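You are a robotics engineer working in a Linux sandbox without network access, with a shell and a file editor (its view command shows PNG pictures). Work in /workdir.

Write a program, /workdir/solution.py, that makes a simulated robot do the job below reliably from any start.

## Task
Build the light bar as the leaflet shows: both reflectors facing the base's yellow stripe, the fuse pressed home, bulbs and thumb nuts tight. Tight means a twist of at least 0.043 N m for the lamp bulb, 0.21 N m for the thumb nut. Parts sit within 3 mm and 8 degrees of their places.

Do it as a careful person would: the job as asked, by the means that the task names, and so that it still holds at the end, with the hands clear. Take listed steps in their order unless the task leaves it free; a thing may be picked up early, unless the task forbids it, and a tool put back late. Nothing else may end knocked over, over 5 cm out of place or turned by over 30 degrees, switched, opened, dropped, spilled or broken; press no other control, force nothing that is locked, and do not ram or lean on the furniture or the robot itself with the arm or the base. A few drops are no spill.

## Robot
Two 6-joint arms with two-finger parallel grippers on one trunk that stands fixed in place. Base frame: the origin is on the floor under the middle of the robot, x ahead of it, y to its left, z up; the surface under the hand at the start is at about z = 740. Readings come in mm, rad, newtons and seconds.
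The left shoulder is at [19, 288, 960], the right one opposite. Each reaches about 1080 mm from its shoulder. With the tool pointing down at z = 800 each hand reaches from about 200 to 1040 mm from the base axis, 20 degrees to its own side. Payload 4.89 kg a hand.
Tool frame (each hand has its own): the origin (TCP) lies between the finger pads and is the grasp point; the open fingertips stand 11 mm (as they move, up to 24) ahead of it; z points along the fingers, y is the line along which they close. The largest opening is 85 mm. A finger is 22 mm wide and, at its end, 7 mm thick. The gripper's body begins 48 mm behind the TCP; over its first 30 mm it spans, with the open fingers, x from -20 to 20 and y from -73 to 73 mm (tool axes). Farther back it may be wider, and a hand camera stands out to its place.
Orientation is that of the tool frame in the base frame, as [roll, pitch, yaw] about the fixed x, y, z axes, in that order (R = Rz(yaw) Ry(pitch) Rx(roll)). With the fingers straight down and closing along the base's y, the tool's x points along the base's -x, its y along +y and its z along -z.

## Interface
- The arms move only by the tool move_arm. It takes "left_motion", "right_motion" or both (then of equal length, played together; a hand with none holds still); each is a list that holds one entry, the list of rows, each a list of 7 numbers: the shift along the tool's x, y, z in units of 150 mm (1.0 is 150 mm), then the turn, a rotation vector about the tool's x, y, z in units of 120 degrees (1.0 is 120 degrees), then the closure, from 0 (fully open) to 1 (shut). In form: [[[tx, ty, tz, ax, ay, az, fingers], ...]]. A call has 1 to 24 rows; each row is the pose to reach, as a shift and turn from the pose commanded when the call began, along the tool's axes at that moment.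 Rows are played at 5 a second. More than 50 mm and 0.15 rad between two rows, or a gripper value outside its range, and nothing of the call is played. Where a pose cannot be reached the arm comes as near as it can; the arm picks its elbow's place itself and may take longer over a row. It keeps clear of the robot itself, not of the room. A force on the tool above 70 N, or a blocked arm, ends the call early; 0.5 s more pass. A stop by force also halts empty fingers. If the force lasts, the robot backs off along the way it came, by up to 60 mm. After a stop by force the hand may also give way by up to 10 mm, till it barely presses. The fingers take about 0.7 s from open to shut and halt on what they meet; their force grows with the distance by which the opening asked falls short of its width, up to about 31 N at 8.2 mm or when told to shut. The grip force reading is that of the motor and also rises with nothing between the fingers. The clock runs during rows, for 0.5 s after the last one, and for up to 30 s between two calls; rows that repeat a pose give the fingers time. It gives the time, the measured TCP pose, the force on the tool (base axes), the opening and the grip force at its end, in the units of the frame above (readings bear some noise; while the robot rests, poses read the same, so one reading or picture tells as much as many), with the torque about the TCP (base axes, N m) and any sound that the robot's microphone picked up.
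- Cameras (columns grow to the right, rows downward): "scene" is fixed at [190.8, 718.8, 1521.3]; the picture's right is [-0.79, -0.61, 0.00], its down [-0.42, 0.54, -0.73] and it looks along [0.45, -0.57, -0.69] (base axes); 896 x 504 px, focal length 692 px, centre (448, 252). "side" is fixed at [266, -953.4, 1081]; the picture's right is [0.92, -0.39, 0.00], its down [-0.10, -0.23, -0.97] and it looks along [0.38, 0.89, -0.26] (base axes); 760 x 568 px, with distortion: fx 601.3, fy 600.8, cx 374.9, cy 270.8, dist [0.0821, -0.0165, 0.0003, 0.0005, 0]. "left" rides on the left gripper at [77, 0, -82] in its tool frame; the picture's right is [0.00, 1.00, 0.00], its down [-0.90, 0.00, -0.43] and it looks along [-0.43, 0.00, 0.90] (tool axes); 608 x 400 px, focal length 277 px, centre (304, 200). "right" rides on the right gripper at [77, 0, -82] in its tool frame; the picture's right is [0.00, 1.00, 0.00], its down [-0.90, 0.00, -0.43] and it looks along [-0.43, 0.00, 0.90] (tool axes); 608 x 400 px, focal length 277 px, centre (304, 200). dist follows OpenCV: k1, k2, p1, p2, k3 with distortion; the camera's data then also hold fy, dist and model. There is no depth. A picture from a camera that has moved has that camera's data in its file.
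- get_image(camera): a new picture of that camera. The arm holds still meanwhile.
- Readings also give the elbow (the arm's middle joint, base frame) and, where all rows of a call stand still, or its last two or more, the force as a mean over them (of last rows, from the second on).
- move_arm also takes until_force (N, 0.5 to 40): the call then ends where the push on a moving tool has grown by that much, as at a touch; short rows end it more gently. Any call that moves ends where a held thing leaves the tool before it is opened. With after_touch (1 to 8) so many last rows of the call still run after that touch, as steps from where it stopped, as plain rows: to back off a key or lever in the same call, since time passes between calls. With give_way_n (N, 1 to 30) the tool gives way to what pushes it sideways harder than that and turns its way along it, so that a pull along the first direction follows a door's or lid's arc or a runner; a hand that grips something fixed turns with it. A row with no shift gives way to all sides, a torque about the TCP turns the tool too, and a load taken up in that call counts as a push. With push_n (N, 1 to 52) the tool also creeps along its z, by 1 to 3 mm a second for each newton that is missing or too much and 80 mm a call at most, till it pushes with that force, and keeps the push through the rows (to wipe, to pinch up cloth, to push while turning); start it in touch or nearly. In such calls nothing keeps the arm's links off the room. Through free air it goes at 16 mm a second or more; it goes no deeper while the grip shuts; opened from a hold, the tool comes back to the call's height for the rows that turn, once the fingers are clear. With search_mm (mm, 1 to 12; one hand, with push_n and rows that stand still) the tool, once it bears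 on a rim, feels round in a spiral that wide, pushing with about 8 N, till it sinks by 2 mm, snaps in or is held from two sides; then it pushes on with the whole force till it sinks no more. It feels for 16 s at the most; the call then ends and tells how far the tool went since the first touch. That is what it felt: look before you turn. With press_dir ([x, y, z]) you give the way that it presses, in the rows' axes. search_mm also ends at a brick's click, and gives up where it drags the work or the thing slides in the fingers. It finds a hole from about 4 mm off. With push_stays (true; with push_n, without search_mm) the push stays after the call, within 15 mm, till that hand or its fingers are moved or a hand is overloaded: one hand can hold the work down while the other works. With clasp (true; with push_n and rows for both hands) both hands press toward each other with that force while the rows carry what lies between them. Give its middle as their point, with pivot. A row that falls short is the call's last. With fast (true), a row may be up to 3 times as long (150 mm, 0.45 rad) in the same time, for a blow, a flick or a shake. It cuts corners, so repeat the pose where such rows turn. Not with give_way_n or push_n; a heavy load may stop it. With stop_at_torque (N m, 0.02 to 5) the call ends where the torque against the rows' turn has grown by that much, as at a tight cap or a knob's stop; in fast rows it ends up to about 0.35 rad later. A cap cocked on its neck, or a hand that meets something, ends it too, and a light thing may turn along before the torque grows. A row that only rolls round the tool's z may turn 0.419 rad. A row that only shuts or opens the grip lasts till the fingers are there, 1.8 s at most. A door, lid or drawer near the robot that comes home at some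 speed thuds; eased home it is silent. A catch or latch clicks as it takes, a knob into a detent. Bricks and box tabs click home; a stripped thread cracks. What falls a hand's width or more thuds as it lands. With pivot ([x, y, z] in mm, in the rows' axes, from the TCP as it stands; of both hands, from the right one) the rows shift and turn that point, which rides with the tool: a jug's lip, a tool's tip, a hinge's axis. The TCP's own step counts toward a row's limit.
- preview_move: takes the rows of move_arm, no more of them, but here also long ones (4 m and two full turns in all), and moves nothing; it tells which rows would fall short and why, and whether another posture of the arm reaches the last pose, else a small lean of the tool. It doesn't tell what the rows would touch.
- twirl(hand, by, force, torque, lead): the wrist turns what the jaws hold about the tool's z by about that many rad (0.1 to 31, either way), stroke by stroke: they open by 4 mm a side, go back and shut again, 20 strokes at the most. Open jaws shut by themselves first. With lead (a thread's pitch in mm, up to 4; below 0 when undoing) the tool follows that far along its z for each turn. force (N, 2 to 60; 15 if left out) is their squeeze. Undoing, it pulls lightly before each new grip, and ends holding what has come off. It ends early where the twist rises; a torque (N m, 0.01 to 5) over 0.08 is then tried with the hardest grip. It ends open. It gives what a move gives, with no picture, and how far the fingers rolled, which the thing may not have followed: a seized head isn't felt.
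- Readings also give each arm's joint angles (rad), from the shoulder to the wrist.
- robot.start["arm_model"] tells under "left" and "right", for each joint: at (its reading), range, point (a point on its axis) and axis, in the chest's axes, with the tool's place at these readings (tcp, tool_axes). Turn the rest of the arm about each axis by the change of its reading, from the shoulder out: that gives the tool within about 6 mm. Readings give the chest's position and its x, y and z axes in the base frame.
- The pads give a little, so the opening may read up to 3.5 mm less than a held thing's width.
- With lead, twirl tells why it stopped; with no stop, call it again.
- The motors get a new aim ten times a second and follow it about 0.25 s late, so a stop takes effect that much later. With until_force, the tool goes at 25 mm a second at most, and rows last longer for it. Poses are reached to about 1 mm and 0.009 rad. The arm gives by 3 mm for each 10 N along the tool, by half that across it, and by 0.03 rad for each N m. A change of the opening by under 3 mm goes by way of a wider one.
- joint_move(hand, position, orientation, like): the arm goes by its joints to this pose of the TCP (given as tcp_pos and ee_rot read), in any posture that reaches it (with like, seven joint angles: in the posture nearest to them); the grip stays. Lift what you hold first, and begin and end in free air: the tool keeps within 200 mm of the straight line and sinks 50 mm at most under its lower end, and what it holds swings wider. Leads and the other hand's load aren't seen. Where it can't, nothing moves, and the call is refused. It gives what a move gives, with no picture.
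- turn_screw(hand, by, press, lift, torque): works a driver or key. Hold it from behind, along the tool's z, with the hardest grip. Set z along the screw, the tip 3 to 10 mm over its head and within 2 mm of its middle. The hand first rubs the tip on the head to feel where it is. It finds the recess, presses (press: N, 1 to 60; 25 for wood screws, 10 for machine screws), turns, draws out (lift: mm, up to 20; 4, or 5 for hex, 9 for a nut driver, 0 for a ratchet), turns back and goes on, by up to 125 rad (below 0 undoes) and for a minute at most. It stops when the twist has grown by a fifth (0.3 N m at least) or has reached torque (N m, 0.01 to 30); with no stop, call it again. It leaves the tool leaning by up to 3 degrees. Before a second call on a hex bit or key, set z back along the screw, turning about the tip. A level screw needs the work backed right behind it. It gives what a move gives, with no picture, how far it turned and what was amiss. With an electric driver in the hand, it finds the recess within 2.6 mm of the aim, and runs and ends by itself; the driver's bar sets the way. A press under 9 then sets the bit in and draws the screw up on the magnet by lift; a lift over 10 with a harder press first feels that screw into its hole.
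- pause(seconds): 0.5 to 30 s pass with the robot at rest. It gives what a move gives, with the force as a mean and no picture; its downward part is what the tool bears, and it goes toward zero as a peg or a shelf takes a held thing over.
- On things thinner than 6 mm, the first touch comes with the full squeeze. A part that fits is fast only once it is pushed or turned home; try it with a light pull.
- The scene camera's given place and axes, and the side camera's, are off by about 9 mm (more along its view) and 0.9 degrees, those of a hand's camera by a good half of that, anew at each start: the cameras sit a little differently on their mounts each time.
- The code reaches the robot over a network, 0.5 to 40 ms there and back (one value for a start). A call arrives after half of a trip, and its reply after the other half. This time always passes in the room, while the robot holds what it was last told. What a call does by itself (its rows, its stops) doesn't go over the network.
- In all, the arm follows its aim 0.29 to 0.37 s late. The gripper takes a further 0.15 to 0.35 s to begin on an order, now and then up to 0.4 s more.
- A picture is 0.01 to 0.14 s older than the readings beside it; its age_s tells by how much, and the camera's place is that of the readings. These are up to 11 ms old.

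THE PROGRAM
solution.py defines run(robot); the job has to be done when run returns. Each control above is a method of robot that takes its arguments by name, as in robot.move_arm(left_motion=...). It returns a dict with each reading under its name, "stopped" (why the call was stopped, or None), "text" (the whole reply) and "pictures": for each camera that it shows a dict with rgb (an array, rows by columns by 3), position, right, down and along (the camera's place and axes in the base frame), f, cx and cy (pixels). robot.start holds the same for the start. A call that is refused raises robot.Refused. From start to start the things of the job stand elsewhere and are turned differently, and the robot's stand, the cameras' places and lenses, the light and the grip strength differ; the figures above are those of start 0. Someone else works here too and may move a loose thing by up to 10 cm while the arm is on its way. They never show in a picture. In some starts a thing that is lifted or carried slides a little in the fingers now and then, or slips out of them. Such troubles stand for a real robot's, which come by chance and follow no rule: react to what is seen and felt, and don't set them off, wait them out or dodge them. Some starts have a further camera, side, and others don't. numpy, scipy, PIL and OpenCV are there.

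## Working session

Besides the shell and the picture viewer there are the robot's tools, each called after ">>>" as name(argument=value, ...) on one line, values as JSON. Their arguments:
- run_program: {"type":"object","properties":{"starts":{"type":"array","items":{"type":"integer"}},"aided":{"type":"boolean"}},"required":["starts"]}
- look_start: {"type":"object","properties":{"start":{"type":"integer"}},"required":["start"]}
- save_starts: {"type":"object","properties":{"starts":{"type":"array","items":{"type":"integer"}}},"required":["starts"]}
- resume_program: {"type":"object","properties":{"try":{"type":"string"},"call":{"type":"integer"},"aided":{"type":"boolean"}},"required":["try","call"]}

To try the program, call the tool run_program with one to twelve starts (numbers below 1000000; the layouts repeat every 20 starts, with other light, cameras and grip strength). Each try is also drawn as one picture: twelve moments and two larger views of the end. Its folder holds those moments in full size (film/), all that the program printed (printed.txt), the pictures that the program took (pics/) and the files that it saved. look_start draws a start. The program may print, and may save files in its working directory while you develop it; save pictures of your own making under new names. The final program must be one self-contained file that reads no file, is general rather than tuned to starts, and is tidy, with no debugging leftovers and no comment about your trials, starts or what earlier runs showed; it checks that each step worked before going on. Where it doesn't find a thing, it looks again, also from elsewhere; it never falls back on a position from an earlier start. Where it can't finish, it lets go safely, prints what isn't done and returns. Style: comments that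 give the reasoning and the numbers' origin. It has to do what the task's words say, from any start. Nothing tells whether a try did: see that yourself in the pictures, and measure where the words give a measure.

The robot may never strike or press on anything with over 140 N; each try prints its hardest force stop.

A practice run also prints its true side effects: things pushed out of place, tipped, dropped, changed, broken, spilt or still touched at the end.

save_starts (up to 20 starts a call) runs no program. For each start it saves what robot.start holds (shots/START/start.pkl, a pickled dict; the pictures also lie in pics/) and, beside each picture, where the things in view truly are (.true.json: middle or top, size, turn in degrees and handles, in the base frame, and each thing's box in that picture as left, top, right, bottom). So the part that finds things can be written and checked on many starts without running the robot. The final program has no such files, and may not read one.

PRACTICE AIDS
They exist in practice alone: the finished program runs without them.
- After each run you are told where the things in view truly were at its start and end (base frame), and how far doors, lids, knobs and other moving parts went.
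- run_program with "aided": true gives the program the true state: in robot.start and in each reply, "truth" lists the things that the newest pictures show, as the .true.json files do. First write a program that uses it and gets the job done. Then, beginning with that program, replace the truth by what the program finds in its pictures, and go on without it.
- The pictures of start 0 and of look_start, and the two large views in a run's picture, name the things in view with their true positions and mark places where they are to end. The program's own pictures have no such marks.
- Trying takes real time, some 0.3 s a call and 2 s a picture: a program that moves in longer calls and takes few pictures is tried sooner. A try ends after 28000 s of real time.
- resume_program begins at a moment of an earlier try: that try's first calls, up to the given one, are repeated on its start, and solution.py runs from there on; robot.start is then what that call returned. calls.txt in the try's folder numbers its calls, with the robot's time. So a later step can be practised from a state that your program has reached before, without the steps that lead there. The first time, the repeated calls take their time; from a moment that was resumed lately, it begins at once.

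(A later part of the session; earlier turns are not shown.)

View /workdir/tmp/sc0.png

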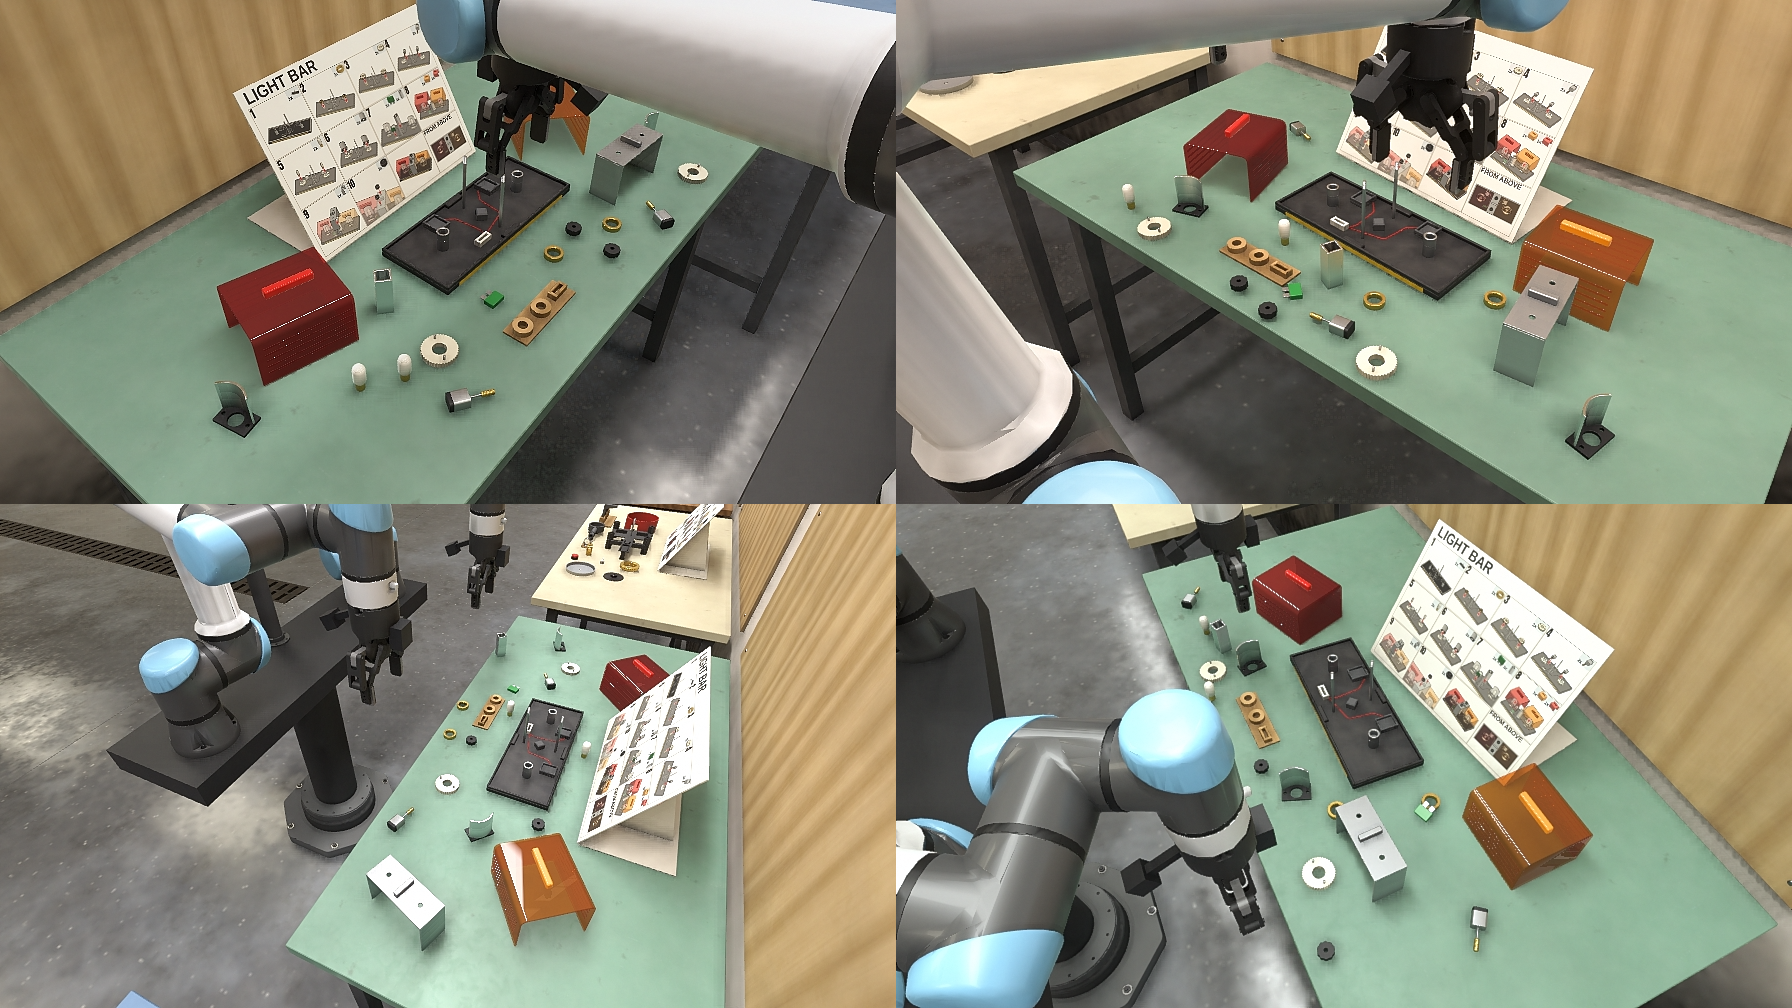

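View /workdir/tmp/sc1.png

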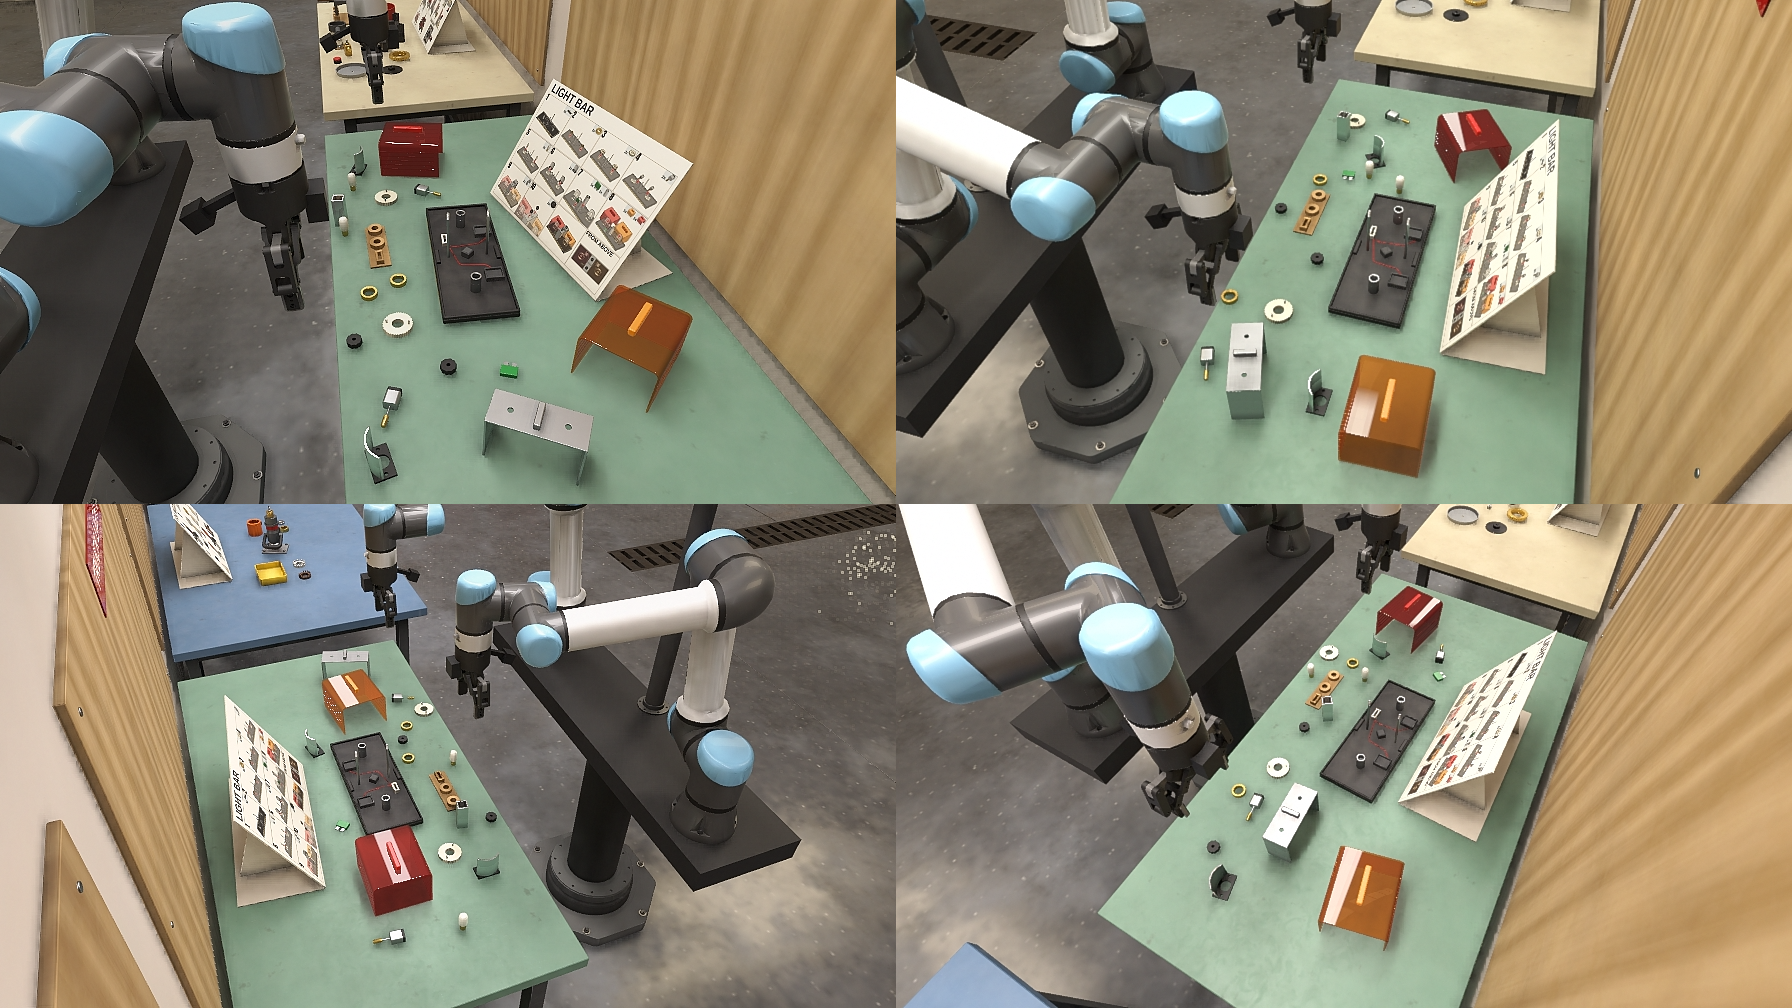

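View /workdir/tmp/sc2.png

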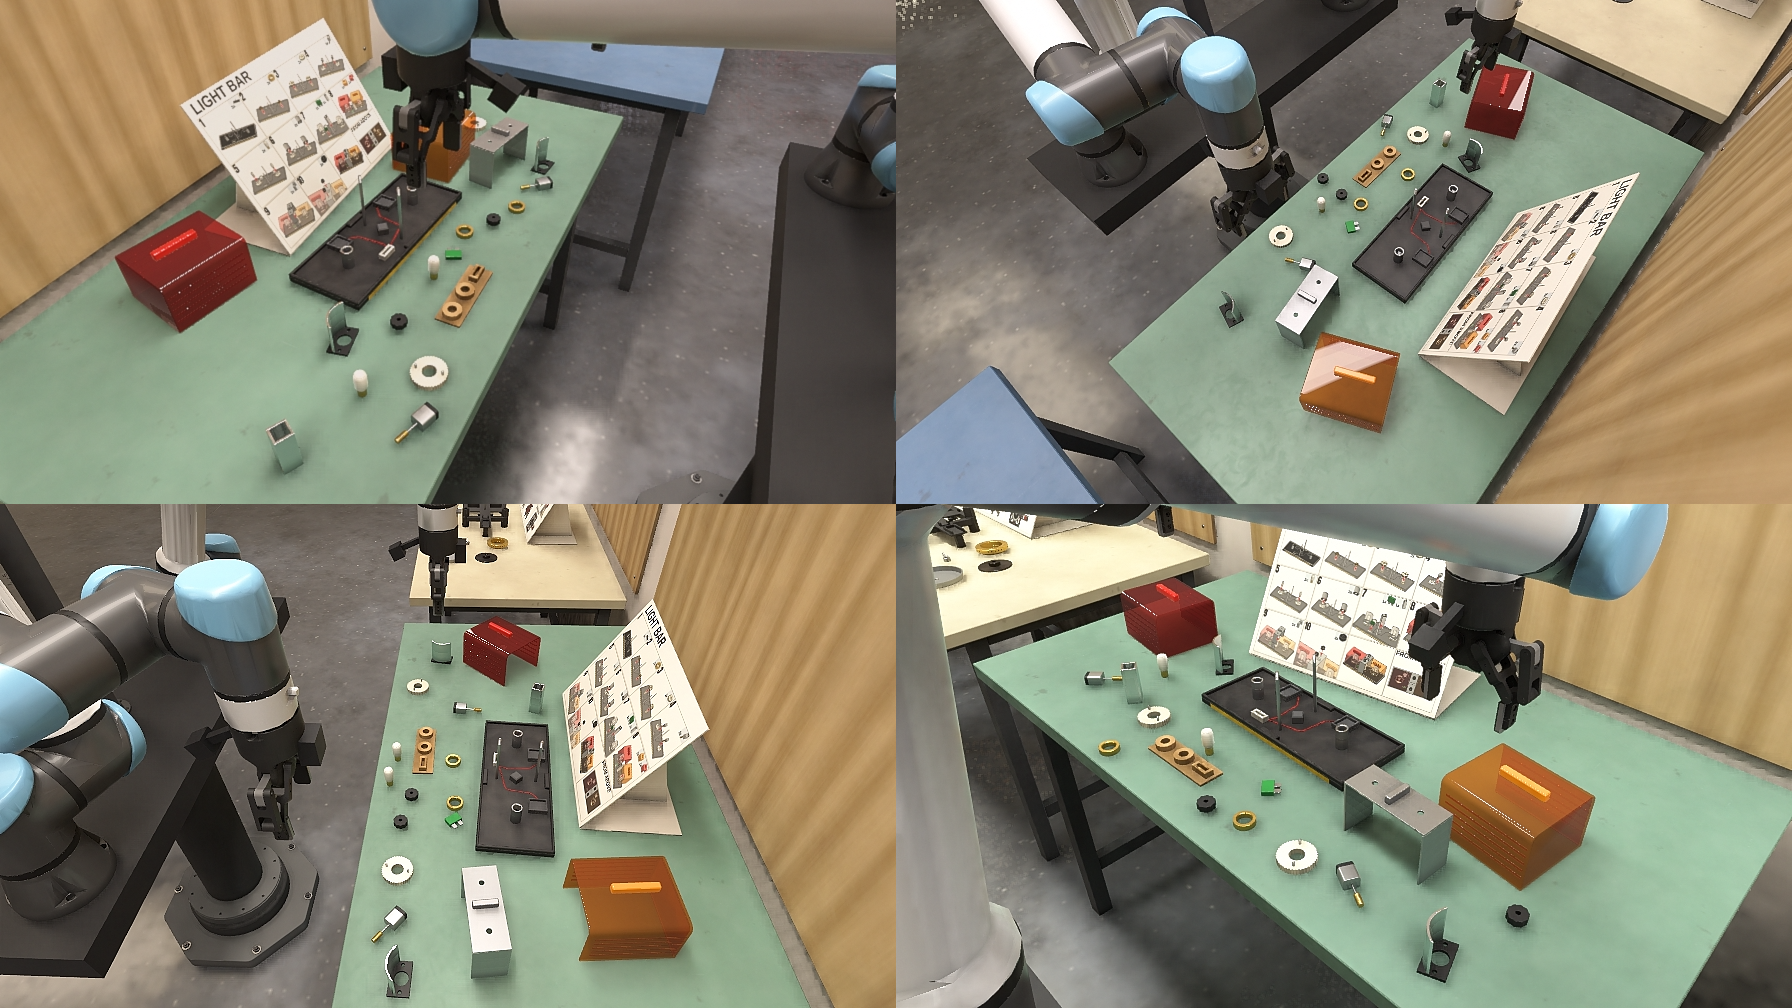

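View /workdir/tmp/sc3.png

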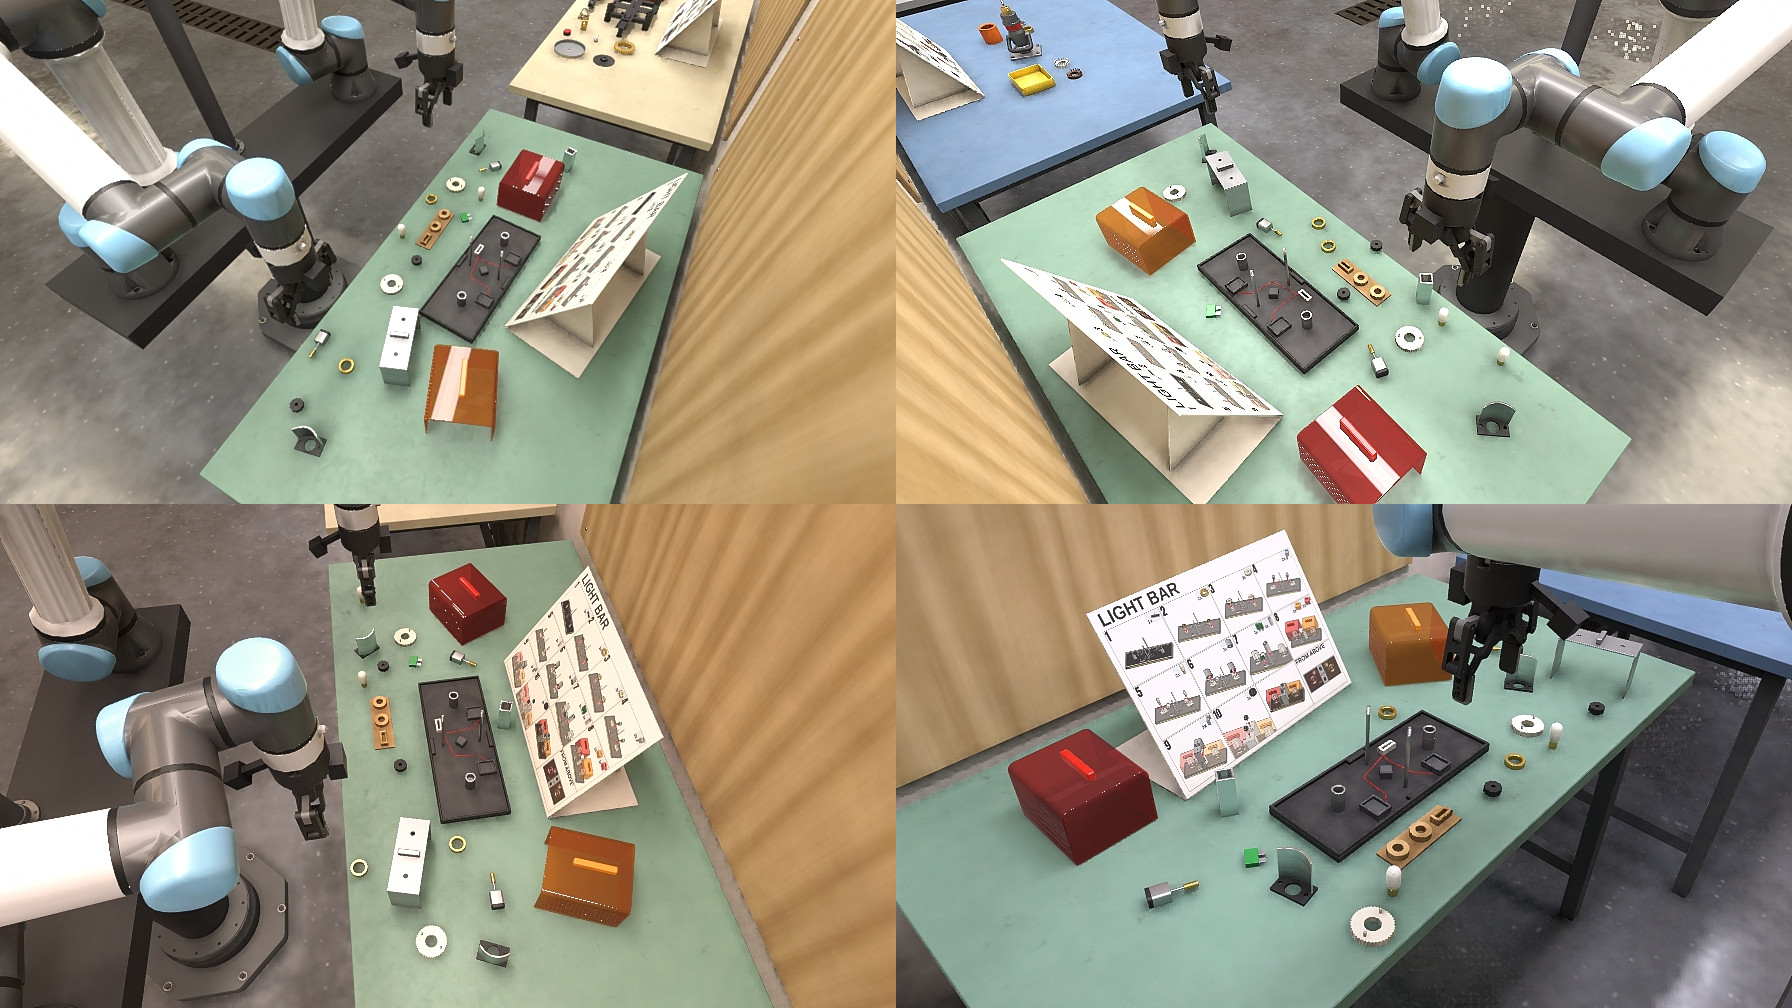

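View /workdir/tmp/sc4.png

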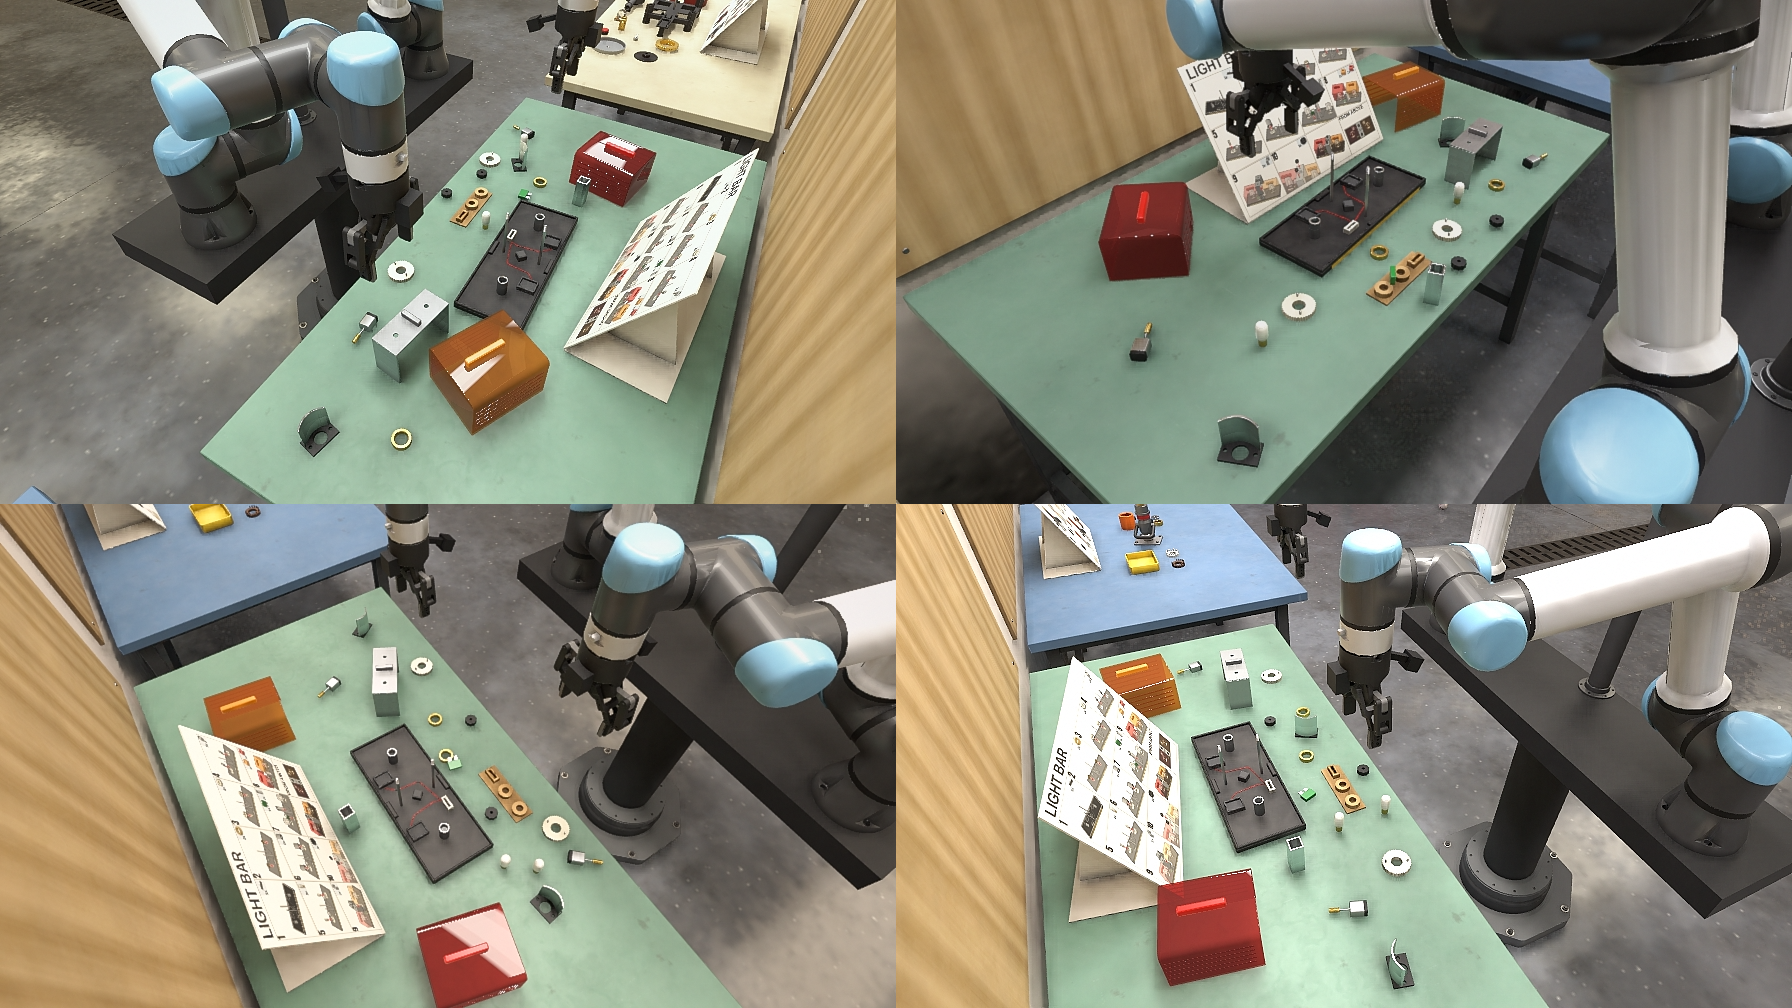

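```bash
cd /workdir; python3 -c "
import json,pickle,cv2,numpy as np, scipy
import collections
A=collections.defaultdict(list)
for s in range(20):
    d=pickle.load(open(f'shots/{s}/start.pkl','rb'))
    t=json.load(open(f'shots/{s}/pics/000_scene.true.json'))
    b=t['things'][0]
    print(s,d['left_tcp_pos'],d['right_tcp_pos'],d['chest position'][2],len(d['pictures']), d['pictures']['left']['f'],d['pictures']['right']['f'],b['centre'],b['yaw'],b['foot_top_z'],len(t['things']),[ (x['name'],x['tilt']) for x in t['things'] if x['tilt']>2])
    for i,x in enumerate(t['things']): A[(i,x['name'])].append(np.array(x['centre'][:2]+list(np.array(x['centre'][:2])-b['centre'][:2])))
for k,v in A.items(): print(k,len(v),np.min(v,0),np.max(v,0))
"
```

```text
0 [545.7, 127.3, 1065.4] [539.3, -256.2, 1054.6] 959.9 4 277.0 277.0 [719.0, -56.0, 802.0] -91.0 [740.0, 865.0] 16 []
1 [558.9, 41.9, 1078.6] [485.0, -372.0, 1085.3] 960.0 4 277.0 277.0 [753.0, -140.0, 802.0] -94.0 [740.0, 865.0] 16 []
2 [553.3, 88.8, 1026.8] [554.5, -382.2, 1075.8] 960.1 4 277.0 277.0 [785.0, -80.0, 802.0] -90.0 [740.0, 865.0] 16 []
3 [644.8, 50.2, 986.9] [473.1, -475.7, 1010.8] 960.1 4 277.0 277.0 [802.0, -97.0, 802.0] -93.0 [740.0, 865.0] 16 []
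4 [657.2, 208.9, 1031.9] [505.6, -357.4, 1042.2] 960.0 4 277.0 277.0 [800.0, -25.0, 802.0] -95.0 [740.0, 865.0] 16 []
5 [583.2, 313.9, 1016.7] [634.4, -309.0, 1026.1] 960.1 4 277.0 277.0 [812.0, 69.0, 802.0] -91.0 [740.0, 865.0] 16 []
6 [544.2, 133.4, 1075.5] [603.9, -306.5, 1063.0] 960.1 4 277.0 277.0 [735.0, -30.0, 802.0] -90.0 [740.0, 865.0] 16 []
7 [558.6, 46.0, 1071.0] [569.3, -555.0, 1084.0] 960.0 4 277.0 277.0 [678.0, -113.0, 802.0] -92.0 [740.0, 865.0] 16 []
8 [613.9, 225.4, 1069.8] [522.2, -203.4, 1086.6] 960.1 4 277.0 277.0 [818.0, 37.0, 802.0] -94.0 [740.0, 865.0] 16 []
9 [648.9, 169.7, 984.7] [577.0, -377.1, 1032.4] 960.1 4 277.0 277.0 [722.0, -66.0, 802.0] -88.0 [740.0, 865.0] 16 []
10 [648.7, 127.9, 1018.0] [492.2, -445.0, 1033.5] 960.0 4 277.0 277.0 [815.0, -133.0, 802.0] -94.0 [740.0, 865.0] 16 []
11 [577.9, 205.0, 1084.9] [609.7, -328.9, 1001.0] 960.1 4 277.0 277.0 [712.0, 52.0, 802.0] -91.0 [740.0, 865.0] 16 []
12 [544.8, 132.3, 1059.6] [558.7, -362.7, 982.5] 960.2 4 277.0 277.0 [749.0, -15.0, 802.0] -94.0 [740.0, 865.0] 16 []
13 [673.6, 222.9, 1028.4] [675.5, -440.0, 1004.7] 960.0 4 277.0 277.0 [784.0, -80.0, 802.0] -89.0 [740.0, 865.0] 16 []
14 [633.8, 325.9, 988.9] [530.8, -179.9, 1047.1] 959.9 4 277.0 277.0 [785.0, 70.0, 802.0] -90.0 [740.0, 865.0] 16 []
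15 [558.3, 48.6, 1024.9] [539.6, -398.5, 1055.9] 959.9 4 277.0 277.0 [736.0, 2.0, 802.0] 90.0 [740.0, 865.0] 16 []
16 [593.4, 128.7, 1026.9] [557.3, -482.9, 1022.4] 960.1 4 277.0 277.0 [645.0, -148.0, 802.0] -88.0 [740.0, 865.0] 16 []
17 [661.5, 214.3, 991.7] [690.6, -343.7, 1050.8] 960.2 4 277.0 277.0 [652.0, 25.0, 802.0] -87.0 [740.0, 865.0] 16 []
18 [554.8, 78.9, 1067.5] [615.2, -360.7, 1000.5] 959.9 4 277.0 277.0 [785.0, -80.0, 802.0] -90.0 [740.0, 865.0] 16 []
19 [653.1, 144.0, 1033.0] [539.2, -466.5, 1032.6] 959.7 4 277.0 277.0 [808.0, -91.0, 802.0] -89.0 [740.0, 865.0] 16 []
(0, 'light bar base') 20 [ 645. -148.    0.    0.] [818.  70.   0.   0.]
(1, 'thrust bush') 20 [ 453. -378. -259. -258.] [857. 271. 121. 275.]
(2, 'gear wheel') 20 [ 411.   86. -267.  194.] [773. 524. -12. 455.]
(3, 'worm motor') 20 [ 445.  102. -266.  188.] [930. 565. 177. 496.]
(4, 'lamp reflector') 20 [ 441.  103. -222.  200.] [753. 520.  41. 532.]
(5, 'lens dome') 20 [ 568.  177. -110.  252.] [1034.  486.  260.  439.]
(6, 'thrust bush') 20 [ 455. -606. -272. -458.] [684. -69.  -5.  60.]
(7, 'gear wheel') 20 [ 440. -514. -242. -461.] [833. -52.  15. -77.]
(8, 'worm motor') 20 [ 451. -587. -247. -490.] [ 833. -223.   97.  -83.]
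(9, 'lamp reflector') 20 [ 498. -667. -227. -521.] [ 849. -194.  114. -103.]
(10, 'lens dome') 20 [ 700. -505.  -35. -406.] [1009. -249.  224. -286.]
(11, 'diamond mirror') 20 [ 401. -160. -252.  -20.] [933. 478. 148. 466.]
(12, 'centre cover') 20 [ 547. -590. -160. -510.] [ 794. -193.   -6. -263.]
(13, 'lamp bulb') 20 [ 412. -177. -266. -111.] [892. 555. 107. 490.]
(14, 'thumb nut') 20 [ 396. -306. -275. -226.] [850. 318.  65. 248.]
(15, 'lamp bulb') 20 [ 507. -261. -260. -263.] [718. 350. -67. 411.]
```

>>> look_start(start=15)

```text
time: 0.0
left_tcp_pos: [558.3, 48.6, 1024.9]
left_ee_rot: [-3.141, 0.0, -3.141]
left_wrist_force: [0.1, -0.3, 0.0]
left_moment: [0.0, -0.03, -0.01]
left_grip_width: 85.0
left_grasp_force: 0.1
left_joint angles: [0.424, 0.305, 0.0, 1.52, 1.826, 1.571, 0.424]
left_elbow: [172.3, 361.0, 1366.6]
right_tcp_pos: [539.6, -398.5, 1055.9]
right_ee_rot: [-3.14, 0.0, -3.14]
right_wrist_force: [-0.4, 0.0, 0.0]
right_moment: [0.01, -0.03, 0.0]
right_grip_width: 85.0
right_grasp_force: 0.1
right_joint angles: [-0.237, -0.051, 0.0, 1.843, 1.794, 1.573, -0.237]
right_elbow: [41.3, -409.2, 1381.3]
chest position: [-0.0, -0.1, 959.9]
chest axes: [[1.0, 0.0004, 0.0], [-0.0004, 1.0, 0.0], [0.0, 0.0, 1.0]]
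pictures: runs/002_start15/pics/000_scene.png, runs/002_start15/pics/000_right.png, runs/002_start15/pics/000_left.png, runs/002_start15/pics/000_side.png
```

View /workdir/runs/002_start15/pics/000_scene.png

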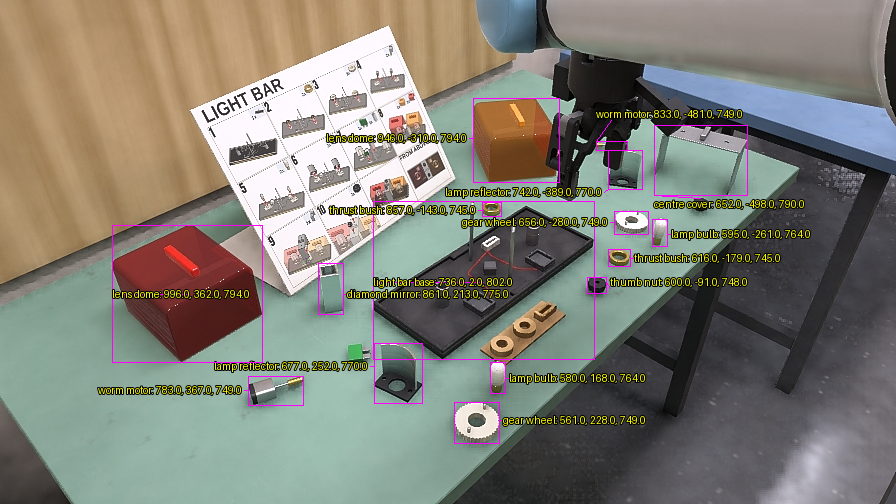

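```bash
cd /workdir; python3 -c "
import json,pickle,cv2,numpy as np
d=pickle.load(open(f'shots/15/start.pkl','rb'))
im=d['pictures']['scene']['rgb'][:,:,::-1]
a=cv2.resize(im[10:380,170:620],None,fx=2.5,fy=2.5,interpolation=cv2.INTER_CUBIC)
d=pickle.load(open(f'shots/17/start.pkl','rb'))
im=d['pictures']['left']['rgb'][:,:,::-1]
im2=d['pictures']['side']['rgb'][:,:,::-1]
b=np.zeros((a.shape[0],760,3),np.uint8); b[:400,:608]=im; b[400:925]=im2[43:]
cv2.imwrite('tmp/a.png',np.hstack([a,b]))
"
```

```text
(no output)
```

View /workdir/tmp/a.png

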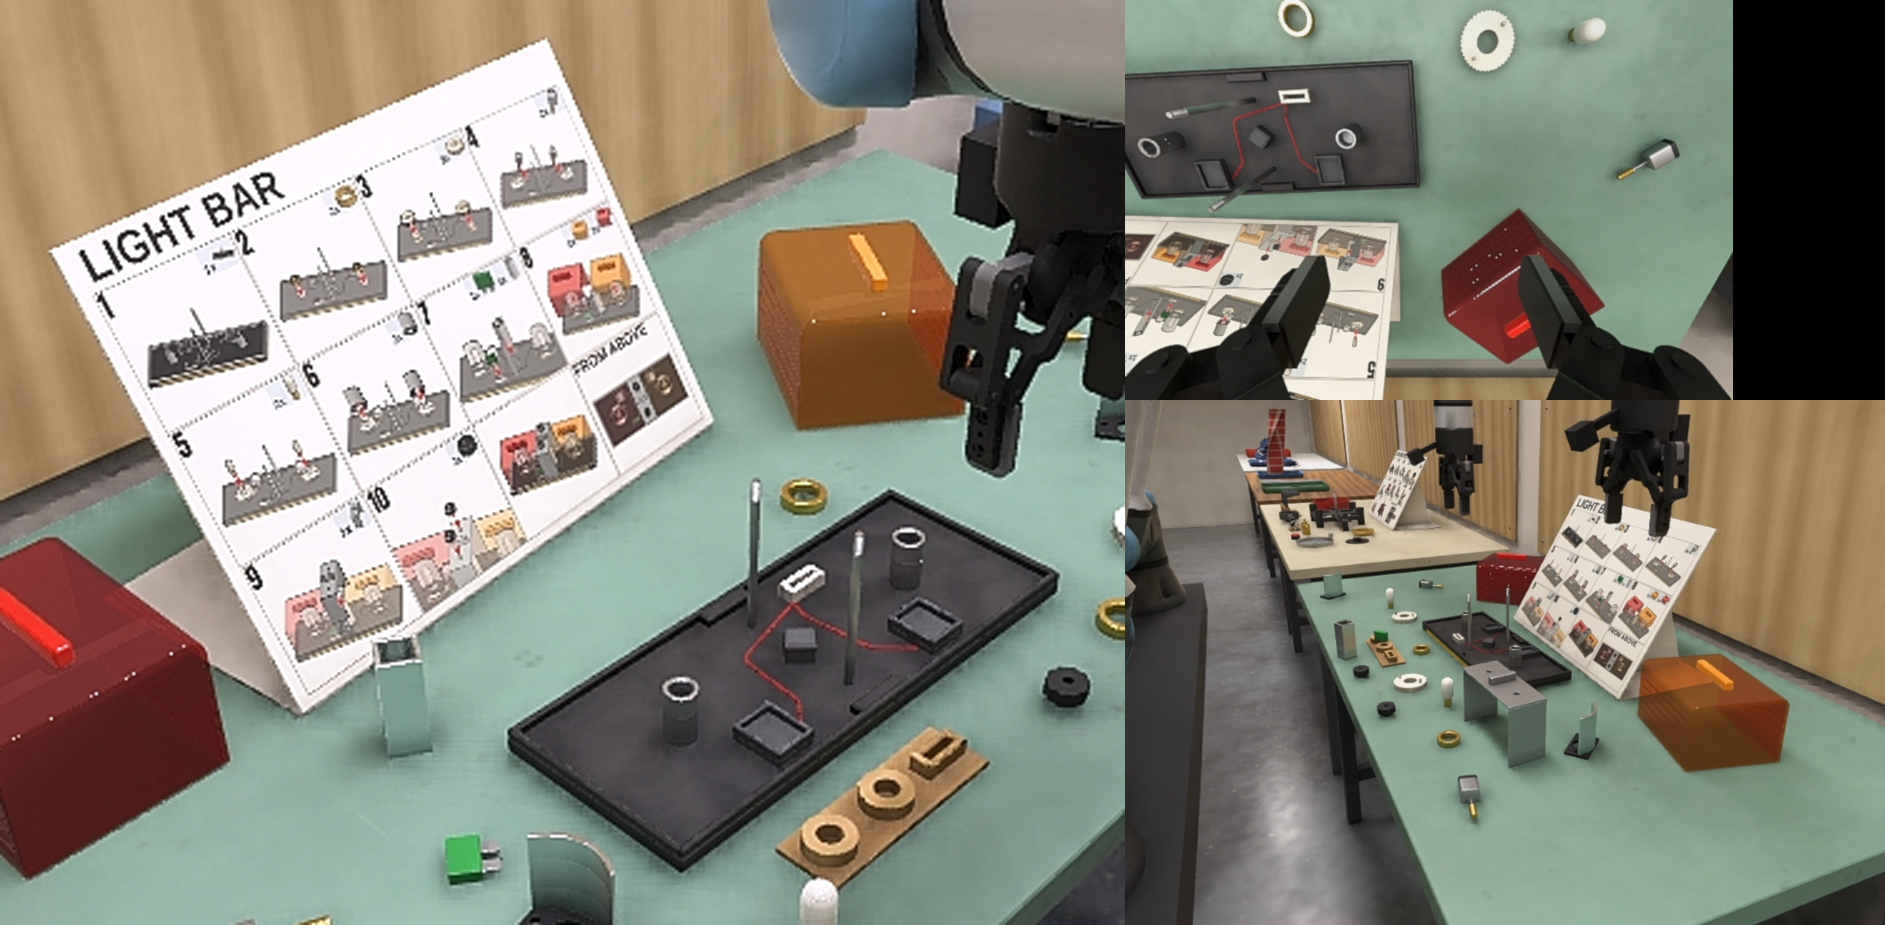

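```bash
cd /workdir; mkdir -p dev; cat > dev/tri.py <<'E'
import numpy as np,json
def cam(p): 
    c=json.load(open(p)); return c
def ray(c,u,v):
    d=np.array(c['right'])*(u-c['cx'])/c['f']+np.array(c['down'])*(v-c['cy'])/c['f']+np.array(c['along'])
    return np.array(c['position']),d/np.linalg.norm(d)
def tri(rs):
    A=np.zeros((3,3));b=np.zeros(3)
    for o,d in rs:
        M=np.eye(3)-np.outer(d,d);A+=M;b+=M@o
    return np.linalg.solve(A,b)
if __name__=='__main__':
    a=cam('start0/pics/000_scene.json');b=cam('start0/pics/000_side.json');l=cam('start0/pics/000_left.json')
    print(tri([ray(a,234,93),ray(b,473,146)]),tri([ray(a,322,262),ray(b,414,275)]))
    print(tri([ray(a,322,262),ray(l,343,294)]),tri([ray(a,474,155),ray(l,118,295)]))
E
python3 dev/tri.py
```

```text
[ 992.76220233  201.8029583  1001.51568808] [856.53972728 201.88531984 728.54484929]
[857.54498995 203.99198174 737.15916963] [ 882.82250151 -250.77308422  699.04947839]
```

```bash
cd /workdir; cat > dev/xlib.py <<'E'
import numpy as np, cv2, pickle, time, os, json
from scipy.spatial.transform import Rotation as Rot

def Rz(a): return Rot.from_rotvec([0,0,a]).as_matrix()
def Ry(a): return Rot.from_rotvec([0,a,0]).as_matrix()
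def Rx(a): return Rot.from_rotvec([a,0,0]).as_matrix()
DOWN=np.diag([-1.,1,-1])
rad=np.radians
CAM_P=np.array([77.,0,-82]); CAM_R=np.array([[0,1,0],[-0.9031,0,-0.4295],[-0.4295,0,0.9031]]).T

class X:
    def __init__(s,robot):
        s.r=robot; s.last=robot.start; s.g={'left':0.,'right':0.}; s.log=[]; s.n=0
    def pose(s,h):
        return np.array(s.last[h+'_tcp_pos'],float),Rot.from_euler('xyz',s.last[h+'_ee_rot']).as_matrix()
    def go(s,h,p,R,g=None,step=40,fix=True,**kw):
        for it in range(4):
            p0,R0=s.pose(h)
            d=R0.T@(np.array(p)-p0); w=Rot.from_matrix(R0.T@R).as_rotvec()
            if it and (np.linalg.norm(d)<1.0 and np.linalg.norm(w)<0.01): break
            n=int(max(1,np.ceil(np.linalg.norm(d)/step),np.ceil(np.linalg.norm(w)/0.14)))
            if g is not None: s.g[h]=g
            rows=[[*(d*k/n/150),*(w*k/n/rad(120)),s.g[h]] for k in range(1,n+1)][:24]
            s.last=s.r.move_arm(**{h+'_motion':[[[float(x) for x in r] for r in rows]]},**kw)
            p1,R1=s.pose(h)
            print('go',h,np.round(p,1),'err',np.round(p1-p,1),np.round(Rot.from_matrix(R.T@R1).as_rotvec(),3),s.last['stopped'],s.last[h+'_wrist_force'],s.last['time'],list(s.last.get('pictures',{})))
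            if s.last['stopped'] or (n<=24 and not fix): break
        return s.last
    def shot(s,c,tag=''):
        o=s.r.get_image(camera=c)
        s.log.append(dict(tag=tag,cam=c,reply=o,last={k:v for k,v in s.last.items() if k!='pictures'}))
        return o
    def look(s,h,target,dist,R,tag=''):
        c=np.array(target)-dist*(R@CAM_R[:,2])
        s.go(h,c-R@CAM_P,R)
        return s.shot(h,tag)
    def save(s):
        pickle.dump(s.log,open('log.pkl','wb'))
E
cat > dev/e1.py <<'E'
def run(robot):
    x=X(robot)
    print(os.getcwd(), [a for a in dir(robot) if not a.startswith('_')])
    try:
        x.go('right',[450,-500,1100],DOWN)
        x.go('left',[600,127,1100],DOWN@np.eye(3))
        print(x.last['text'])
        R=Ry(-rad(30))@DOWN
        for s_,R,d,ys in ((0.72,Ry(-rad(30))@DOWN,150,(150,50,-50,-140)),(0.45,Ry(-rad(25))@DOWN,150,(-140,-50,50,150)),(0.17,Ry(-rad(10))@DOWN,170,(150,50,-50,-140))):
            for y in ys:
                o=x.look('left',[855+140*s_,y,745+255*s_],d,R,'leaf')
        print(o['text'], list(o))
        x.go('left',[700,0,1050],DOWN)
    finally: x.save()
E
cat dev/xlib.py dev/e1.py > solution.py
```

```text
(no output)
```

>>> run_program(starts=[0], aided=true)

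```text
start 0: the program ran to its end; ended at 39 s after 47 calls; force stops 0; side effects: none; picture: runs/003_start0/film.png
truly, at the start (base frame, mm): light bar base middle [719.0, -56.0, 802.0], turned -91.0 degrees; thrust bush middle [573.0, -63.0, 745.0], turned -31.0 degrees; gear wheel middle [591.0, 219.0, 749.0], turned -32.0 degrees; worm motor middle [505.0, 258.0, 749.0], turned -35.0 degrees; lamp reflector middle [729.0, 476.0, 770.0], turned -170.0 degrees; lens dome middle [784.0, 327.0, 794.0], turned -107.0 degrees; thrust bush middle [534.0, -193.0, 745.0], turned -47.0 degrees; gear wheel middle [486.0, -427.0, 749.0], turned -94.0 degrees; worm motor middle [483.0, -267.0, 749.0], turned 59.0 degrees; lamp reflector middle [602.0, -477.0, 770.0], turned -89.0 degrees; lens dome middle [783.0, -358.0, 794.0], turned -42.0 degrees; diamond mirror middle [714.0, 201.0, 775.0], turned -42.0 degrees; centre cover middle [581.0, -321.0, 790.0], turned -4.0 degrees; lamp bulb middle [637.0, 336.0, 764.0], turned 69.0 degrees; thumb nut middle [578.0, -135.0, 748.0], turned 84.0 degrees; lamp bulb middle [599.0, 285.0, 764.0], turned -101.0 degrees
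truly, at the end (base frame, mm): light bar base middle [719.0, -56.0, 802.0], turned -91.0 degrees; thrust bush middle [573.0, -63.0, 745.0], turned -31.0 degrees; gear wheel middle [591.0, 219.0, 749.0], turned -32.0 degrees; worm motor middle [505.0, 258.0, 749.0], turned -35.0 degrees; lamp reflector middle [729.0, 476.0, 770.0], turned -170.0 degrees; lens dome middle [784.0, 327.0, 794.0], turned -107.0 degrees; thrust bush middle [534.0, -193.0, 745.0], turned -47.0 degrees; gear wheel middle [486.0, -427.0, 749.0], turned -94.0 degrees; worm motor middle [483.0, -267.0, 749.0], turned 59.0 degrees; lamp reflector middle [602.0, -477.0, 770.0], turned -89.0 degrees; lens dome middle [783.0, -358.0, 794.0], turned -42.0 degrees; diamond mirror middle [714.0, 201.0, 775.0], turned -42.0 degrees; centre cover middle [581.0, -321.0, 790.0], turned -4.0 degrees; lamp bulb middle [637.0, 336.0, 764.0], turned 69.0 degrees; thumb nut middle [578.0, -135.0, 748.0], turned 84.0 degrees; lamp bulb middle [599.0, 285.0, 764.0], turned -101.0 degrees
.  -140.   981.2] err [-3.2 79.  -1.1] [ 0.003 -0.003 -0.001] None [0.2, 0.3, 0.4] 15.1 []
go left [ 940.  -140.   981.2] err [-3.5 76.  -1.2] [ 0.008 -0.009 -0.005] None [0.6, -0.7, -0.5] 15.9 []
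go left [ 906.8 -140.   913.5] err [24.6 67.8 59.3] [ 0.003 -0.091 -0.001] None [0.2, -0.1, -0.3] 16.8 []
go left [ 906.8 -140.   913.5] err [20.9 61.  52.2] [ 0.006 -0.084 -0.005] None [1.5, 0.3, 0.4] 17.7 []
go left [ 906.8 -140.   913.5] err [17.2 54.9 46.4] [ 0.013 -0.077 -0.005] None [-0.1, -0.3, -0.2] 18.5 []
go left [ 906.8 -140.   913.5] err [14.4 50.9 42.3] [ 0.013 -0.077 -0.005] None [0.3, -0.6, 0.6] 19.4 []
go left [906.8 -50.  913.5] err [-0.9 -0.4 -0. ] [-0.002  0.002 -0.001] None [0.2, 0.0, 0.7] 20.5 []
go left [906.8  50.  913.5] err [ 1.2  2.  -0.5] [0.    0.003 0.001] None [0.3, -0.5, 0.1] 21.8 []
go left [906.8  50.  913.5] err [-0.6 -0.3  0.9] [0.    0.003 0.001] None [0.7, 0.0, 0.9] 22.6 []
go left [906.8  50.  913.5] err [ 0.1  0.4 -0.2] [-0.005 -0.004  0.003] None [0.1, -0.5, 0.5] 23.5 []
go left [906.8 150.  913.5] err [ 1.3 -1.6 -0.7] [ 0.009 -0.004 -0.001] None [-0.3, 0.4, -0.1] 24.8 []
go left [906.8 150.  913.5] err [0.3 0.1 0.2] [0.001 0.001 0.001] None [0.0, 0.7, 0.2] 25.6 []
go left [870.3 150.  859.5] err [-0.7  0.6  1.2] [-0.002 -0.001 -0.004] None [-0.4, -0.4, 0.9] 26.7 []
go left [870.3 150.  859.5] err [ 0.1  0.  -0.2] [-0.002 -0.    -0.004] None [0.6, 0.5, 0.6] 27.6 []
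go left [870.3  50.  859.5] err [ 0.3  0.7 -1.2] [-0.001  0.006  0.004] None [0.3, 0.1, 0.1] 29.1 []
go left [870.3  50.  859.5] err [-0.8  0.1 -0.1] [ 0.002 -0.005  0.002] None [0.0, 0.8, -1.1] 29.9 []
go left [870.3 -50.  859.5] err [-0.5  0.8  1.1] [-0.001  0.007  0.002] None [0.6, -0.4, 1.0] 31.4 []
go left [870.3 -50.  859.5] err [-0.  -0.4 -1. ] [-0.001 -0.003 -0.001] None [0.1, 1.1, -0.5] 32.2 []
go left [870.3 -50.  859.5] err [ 0.2 -0.3  0.1] [-0.001 -0.005 -0.   ] None [0.8, 0.3, 0.2] 33.1 []
go left [ 870.3 -140.   859.5] err [-0.7 59.   0.6] [ 0.006  0.002 -0.   ] None [-0.3, -0.1, 0.6] 34.4 []
go left [ 870.3 -140.   859.5] err [-1.9 56.   0.3] [0.008 0.001 0.001] None [0.4, -0.4, -0.1] 35.2 []
go left [ 870.3 -140.   859.5] err [-3.3 53.   0.2] [ 0.002 -0.007  0.002] None [0.2, 0.3, 0.1] 36.1 []
go left [ 870.3 -140.   859.5] err [-3.9 50.4 -0.8] [ 0.004 -0.009  0.002] None [0.8, -0.6, 0.4] 37.0 []
taken ['stopped', 'text', 'taken', 'truth', 'pictures']
go left [ 700    0 1050] err [ 0.7 -0.3  0. ] [0.008 0.001 0.   ] None [-0.5, 0.6, -0.1] 39.2 []
```

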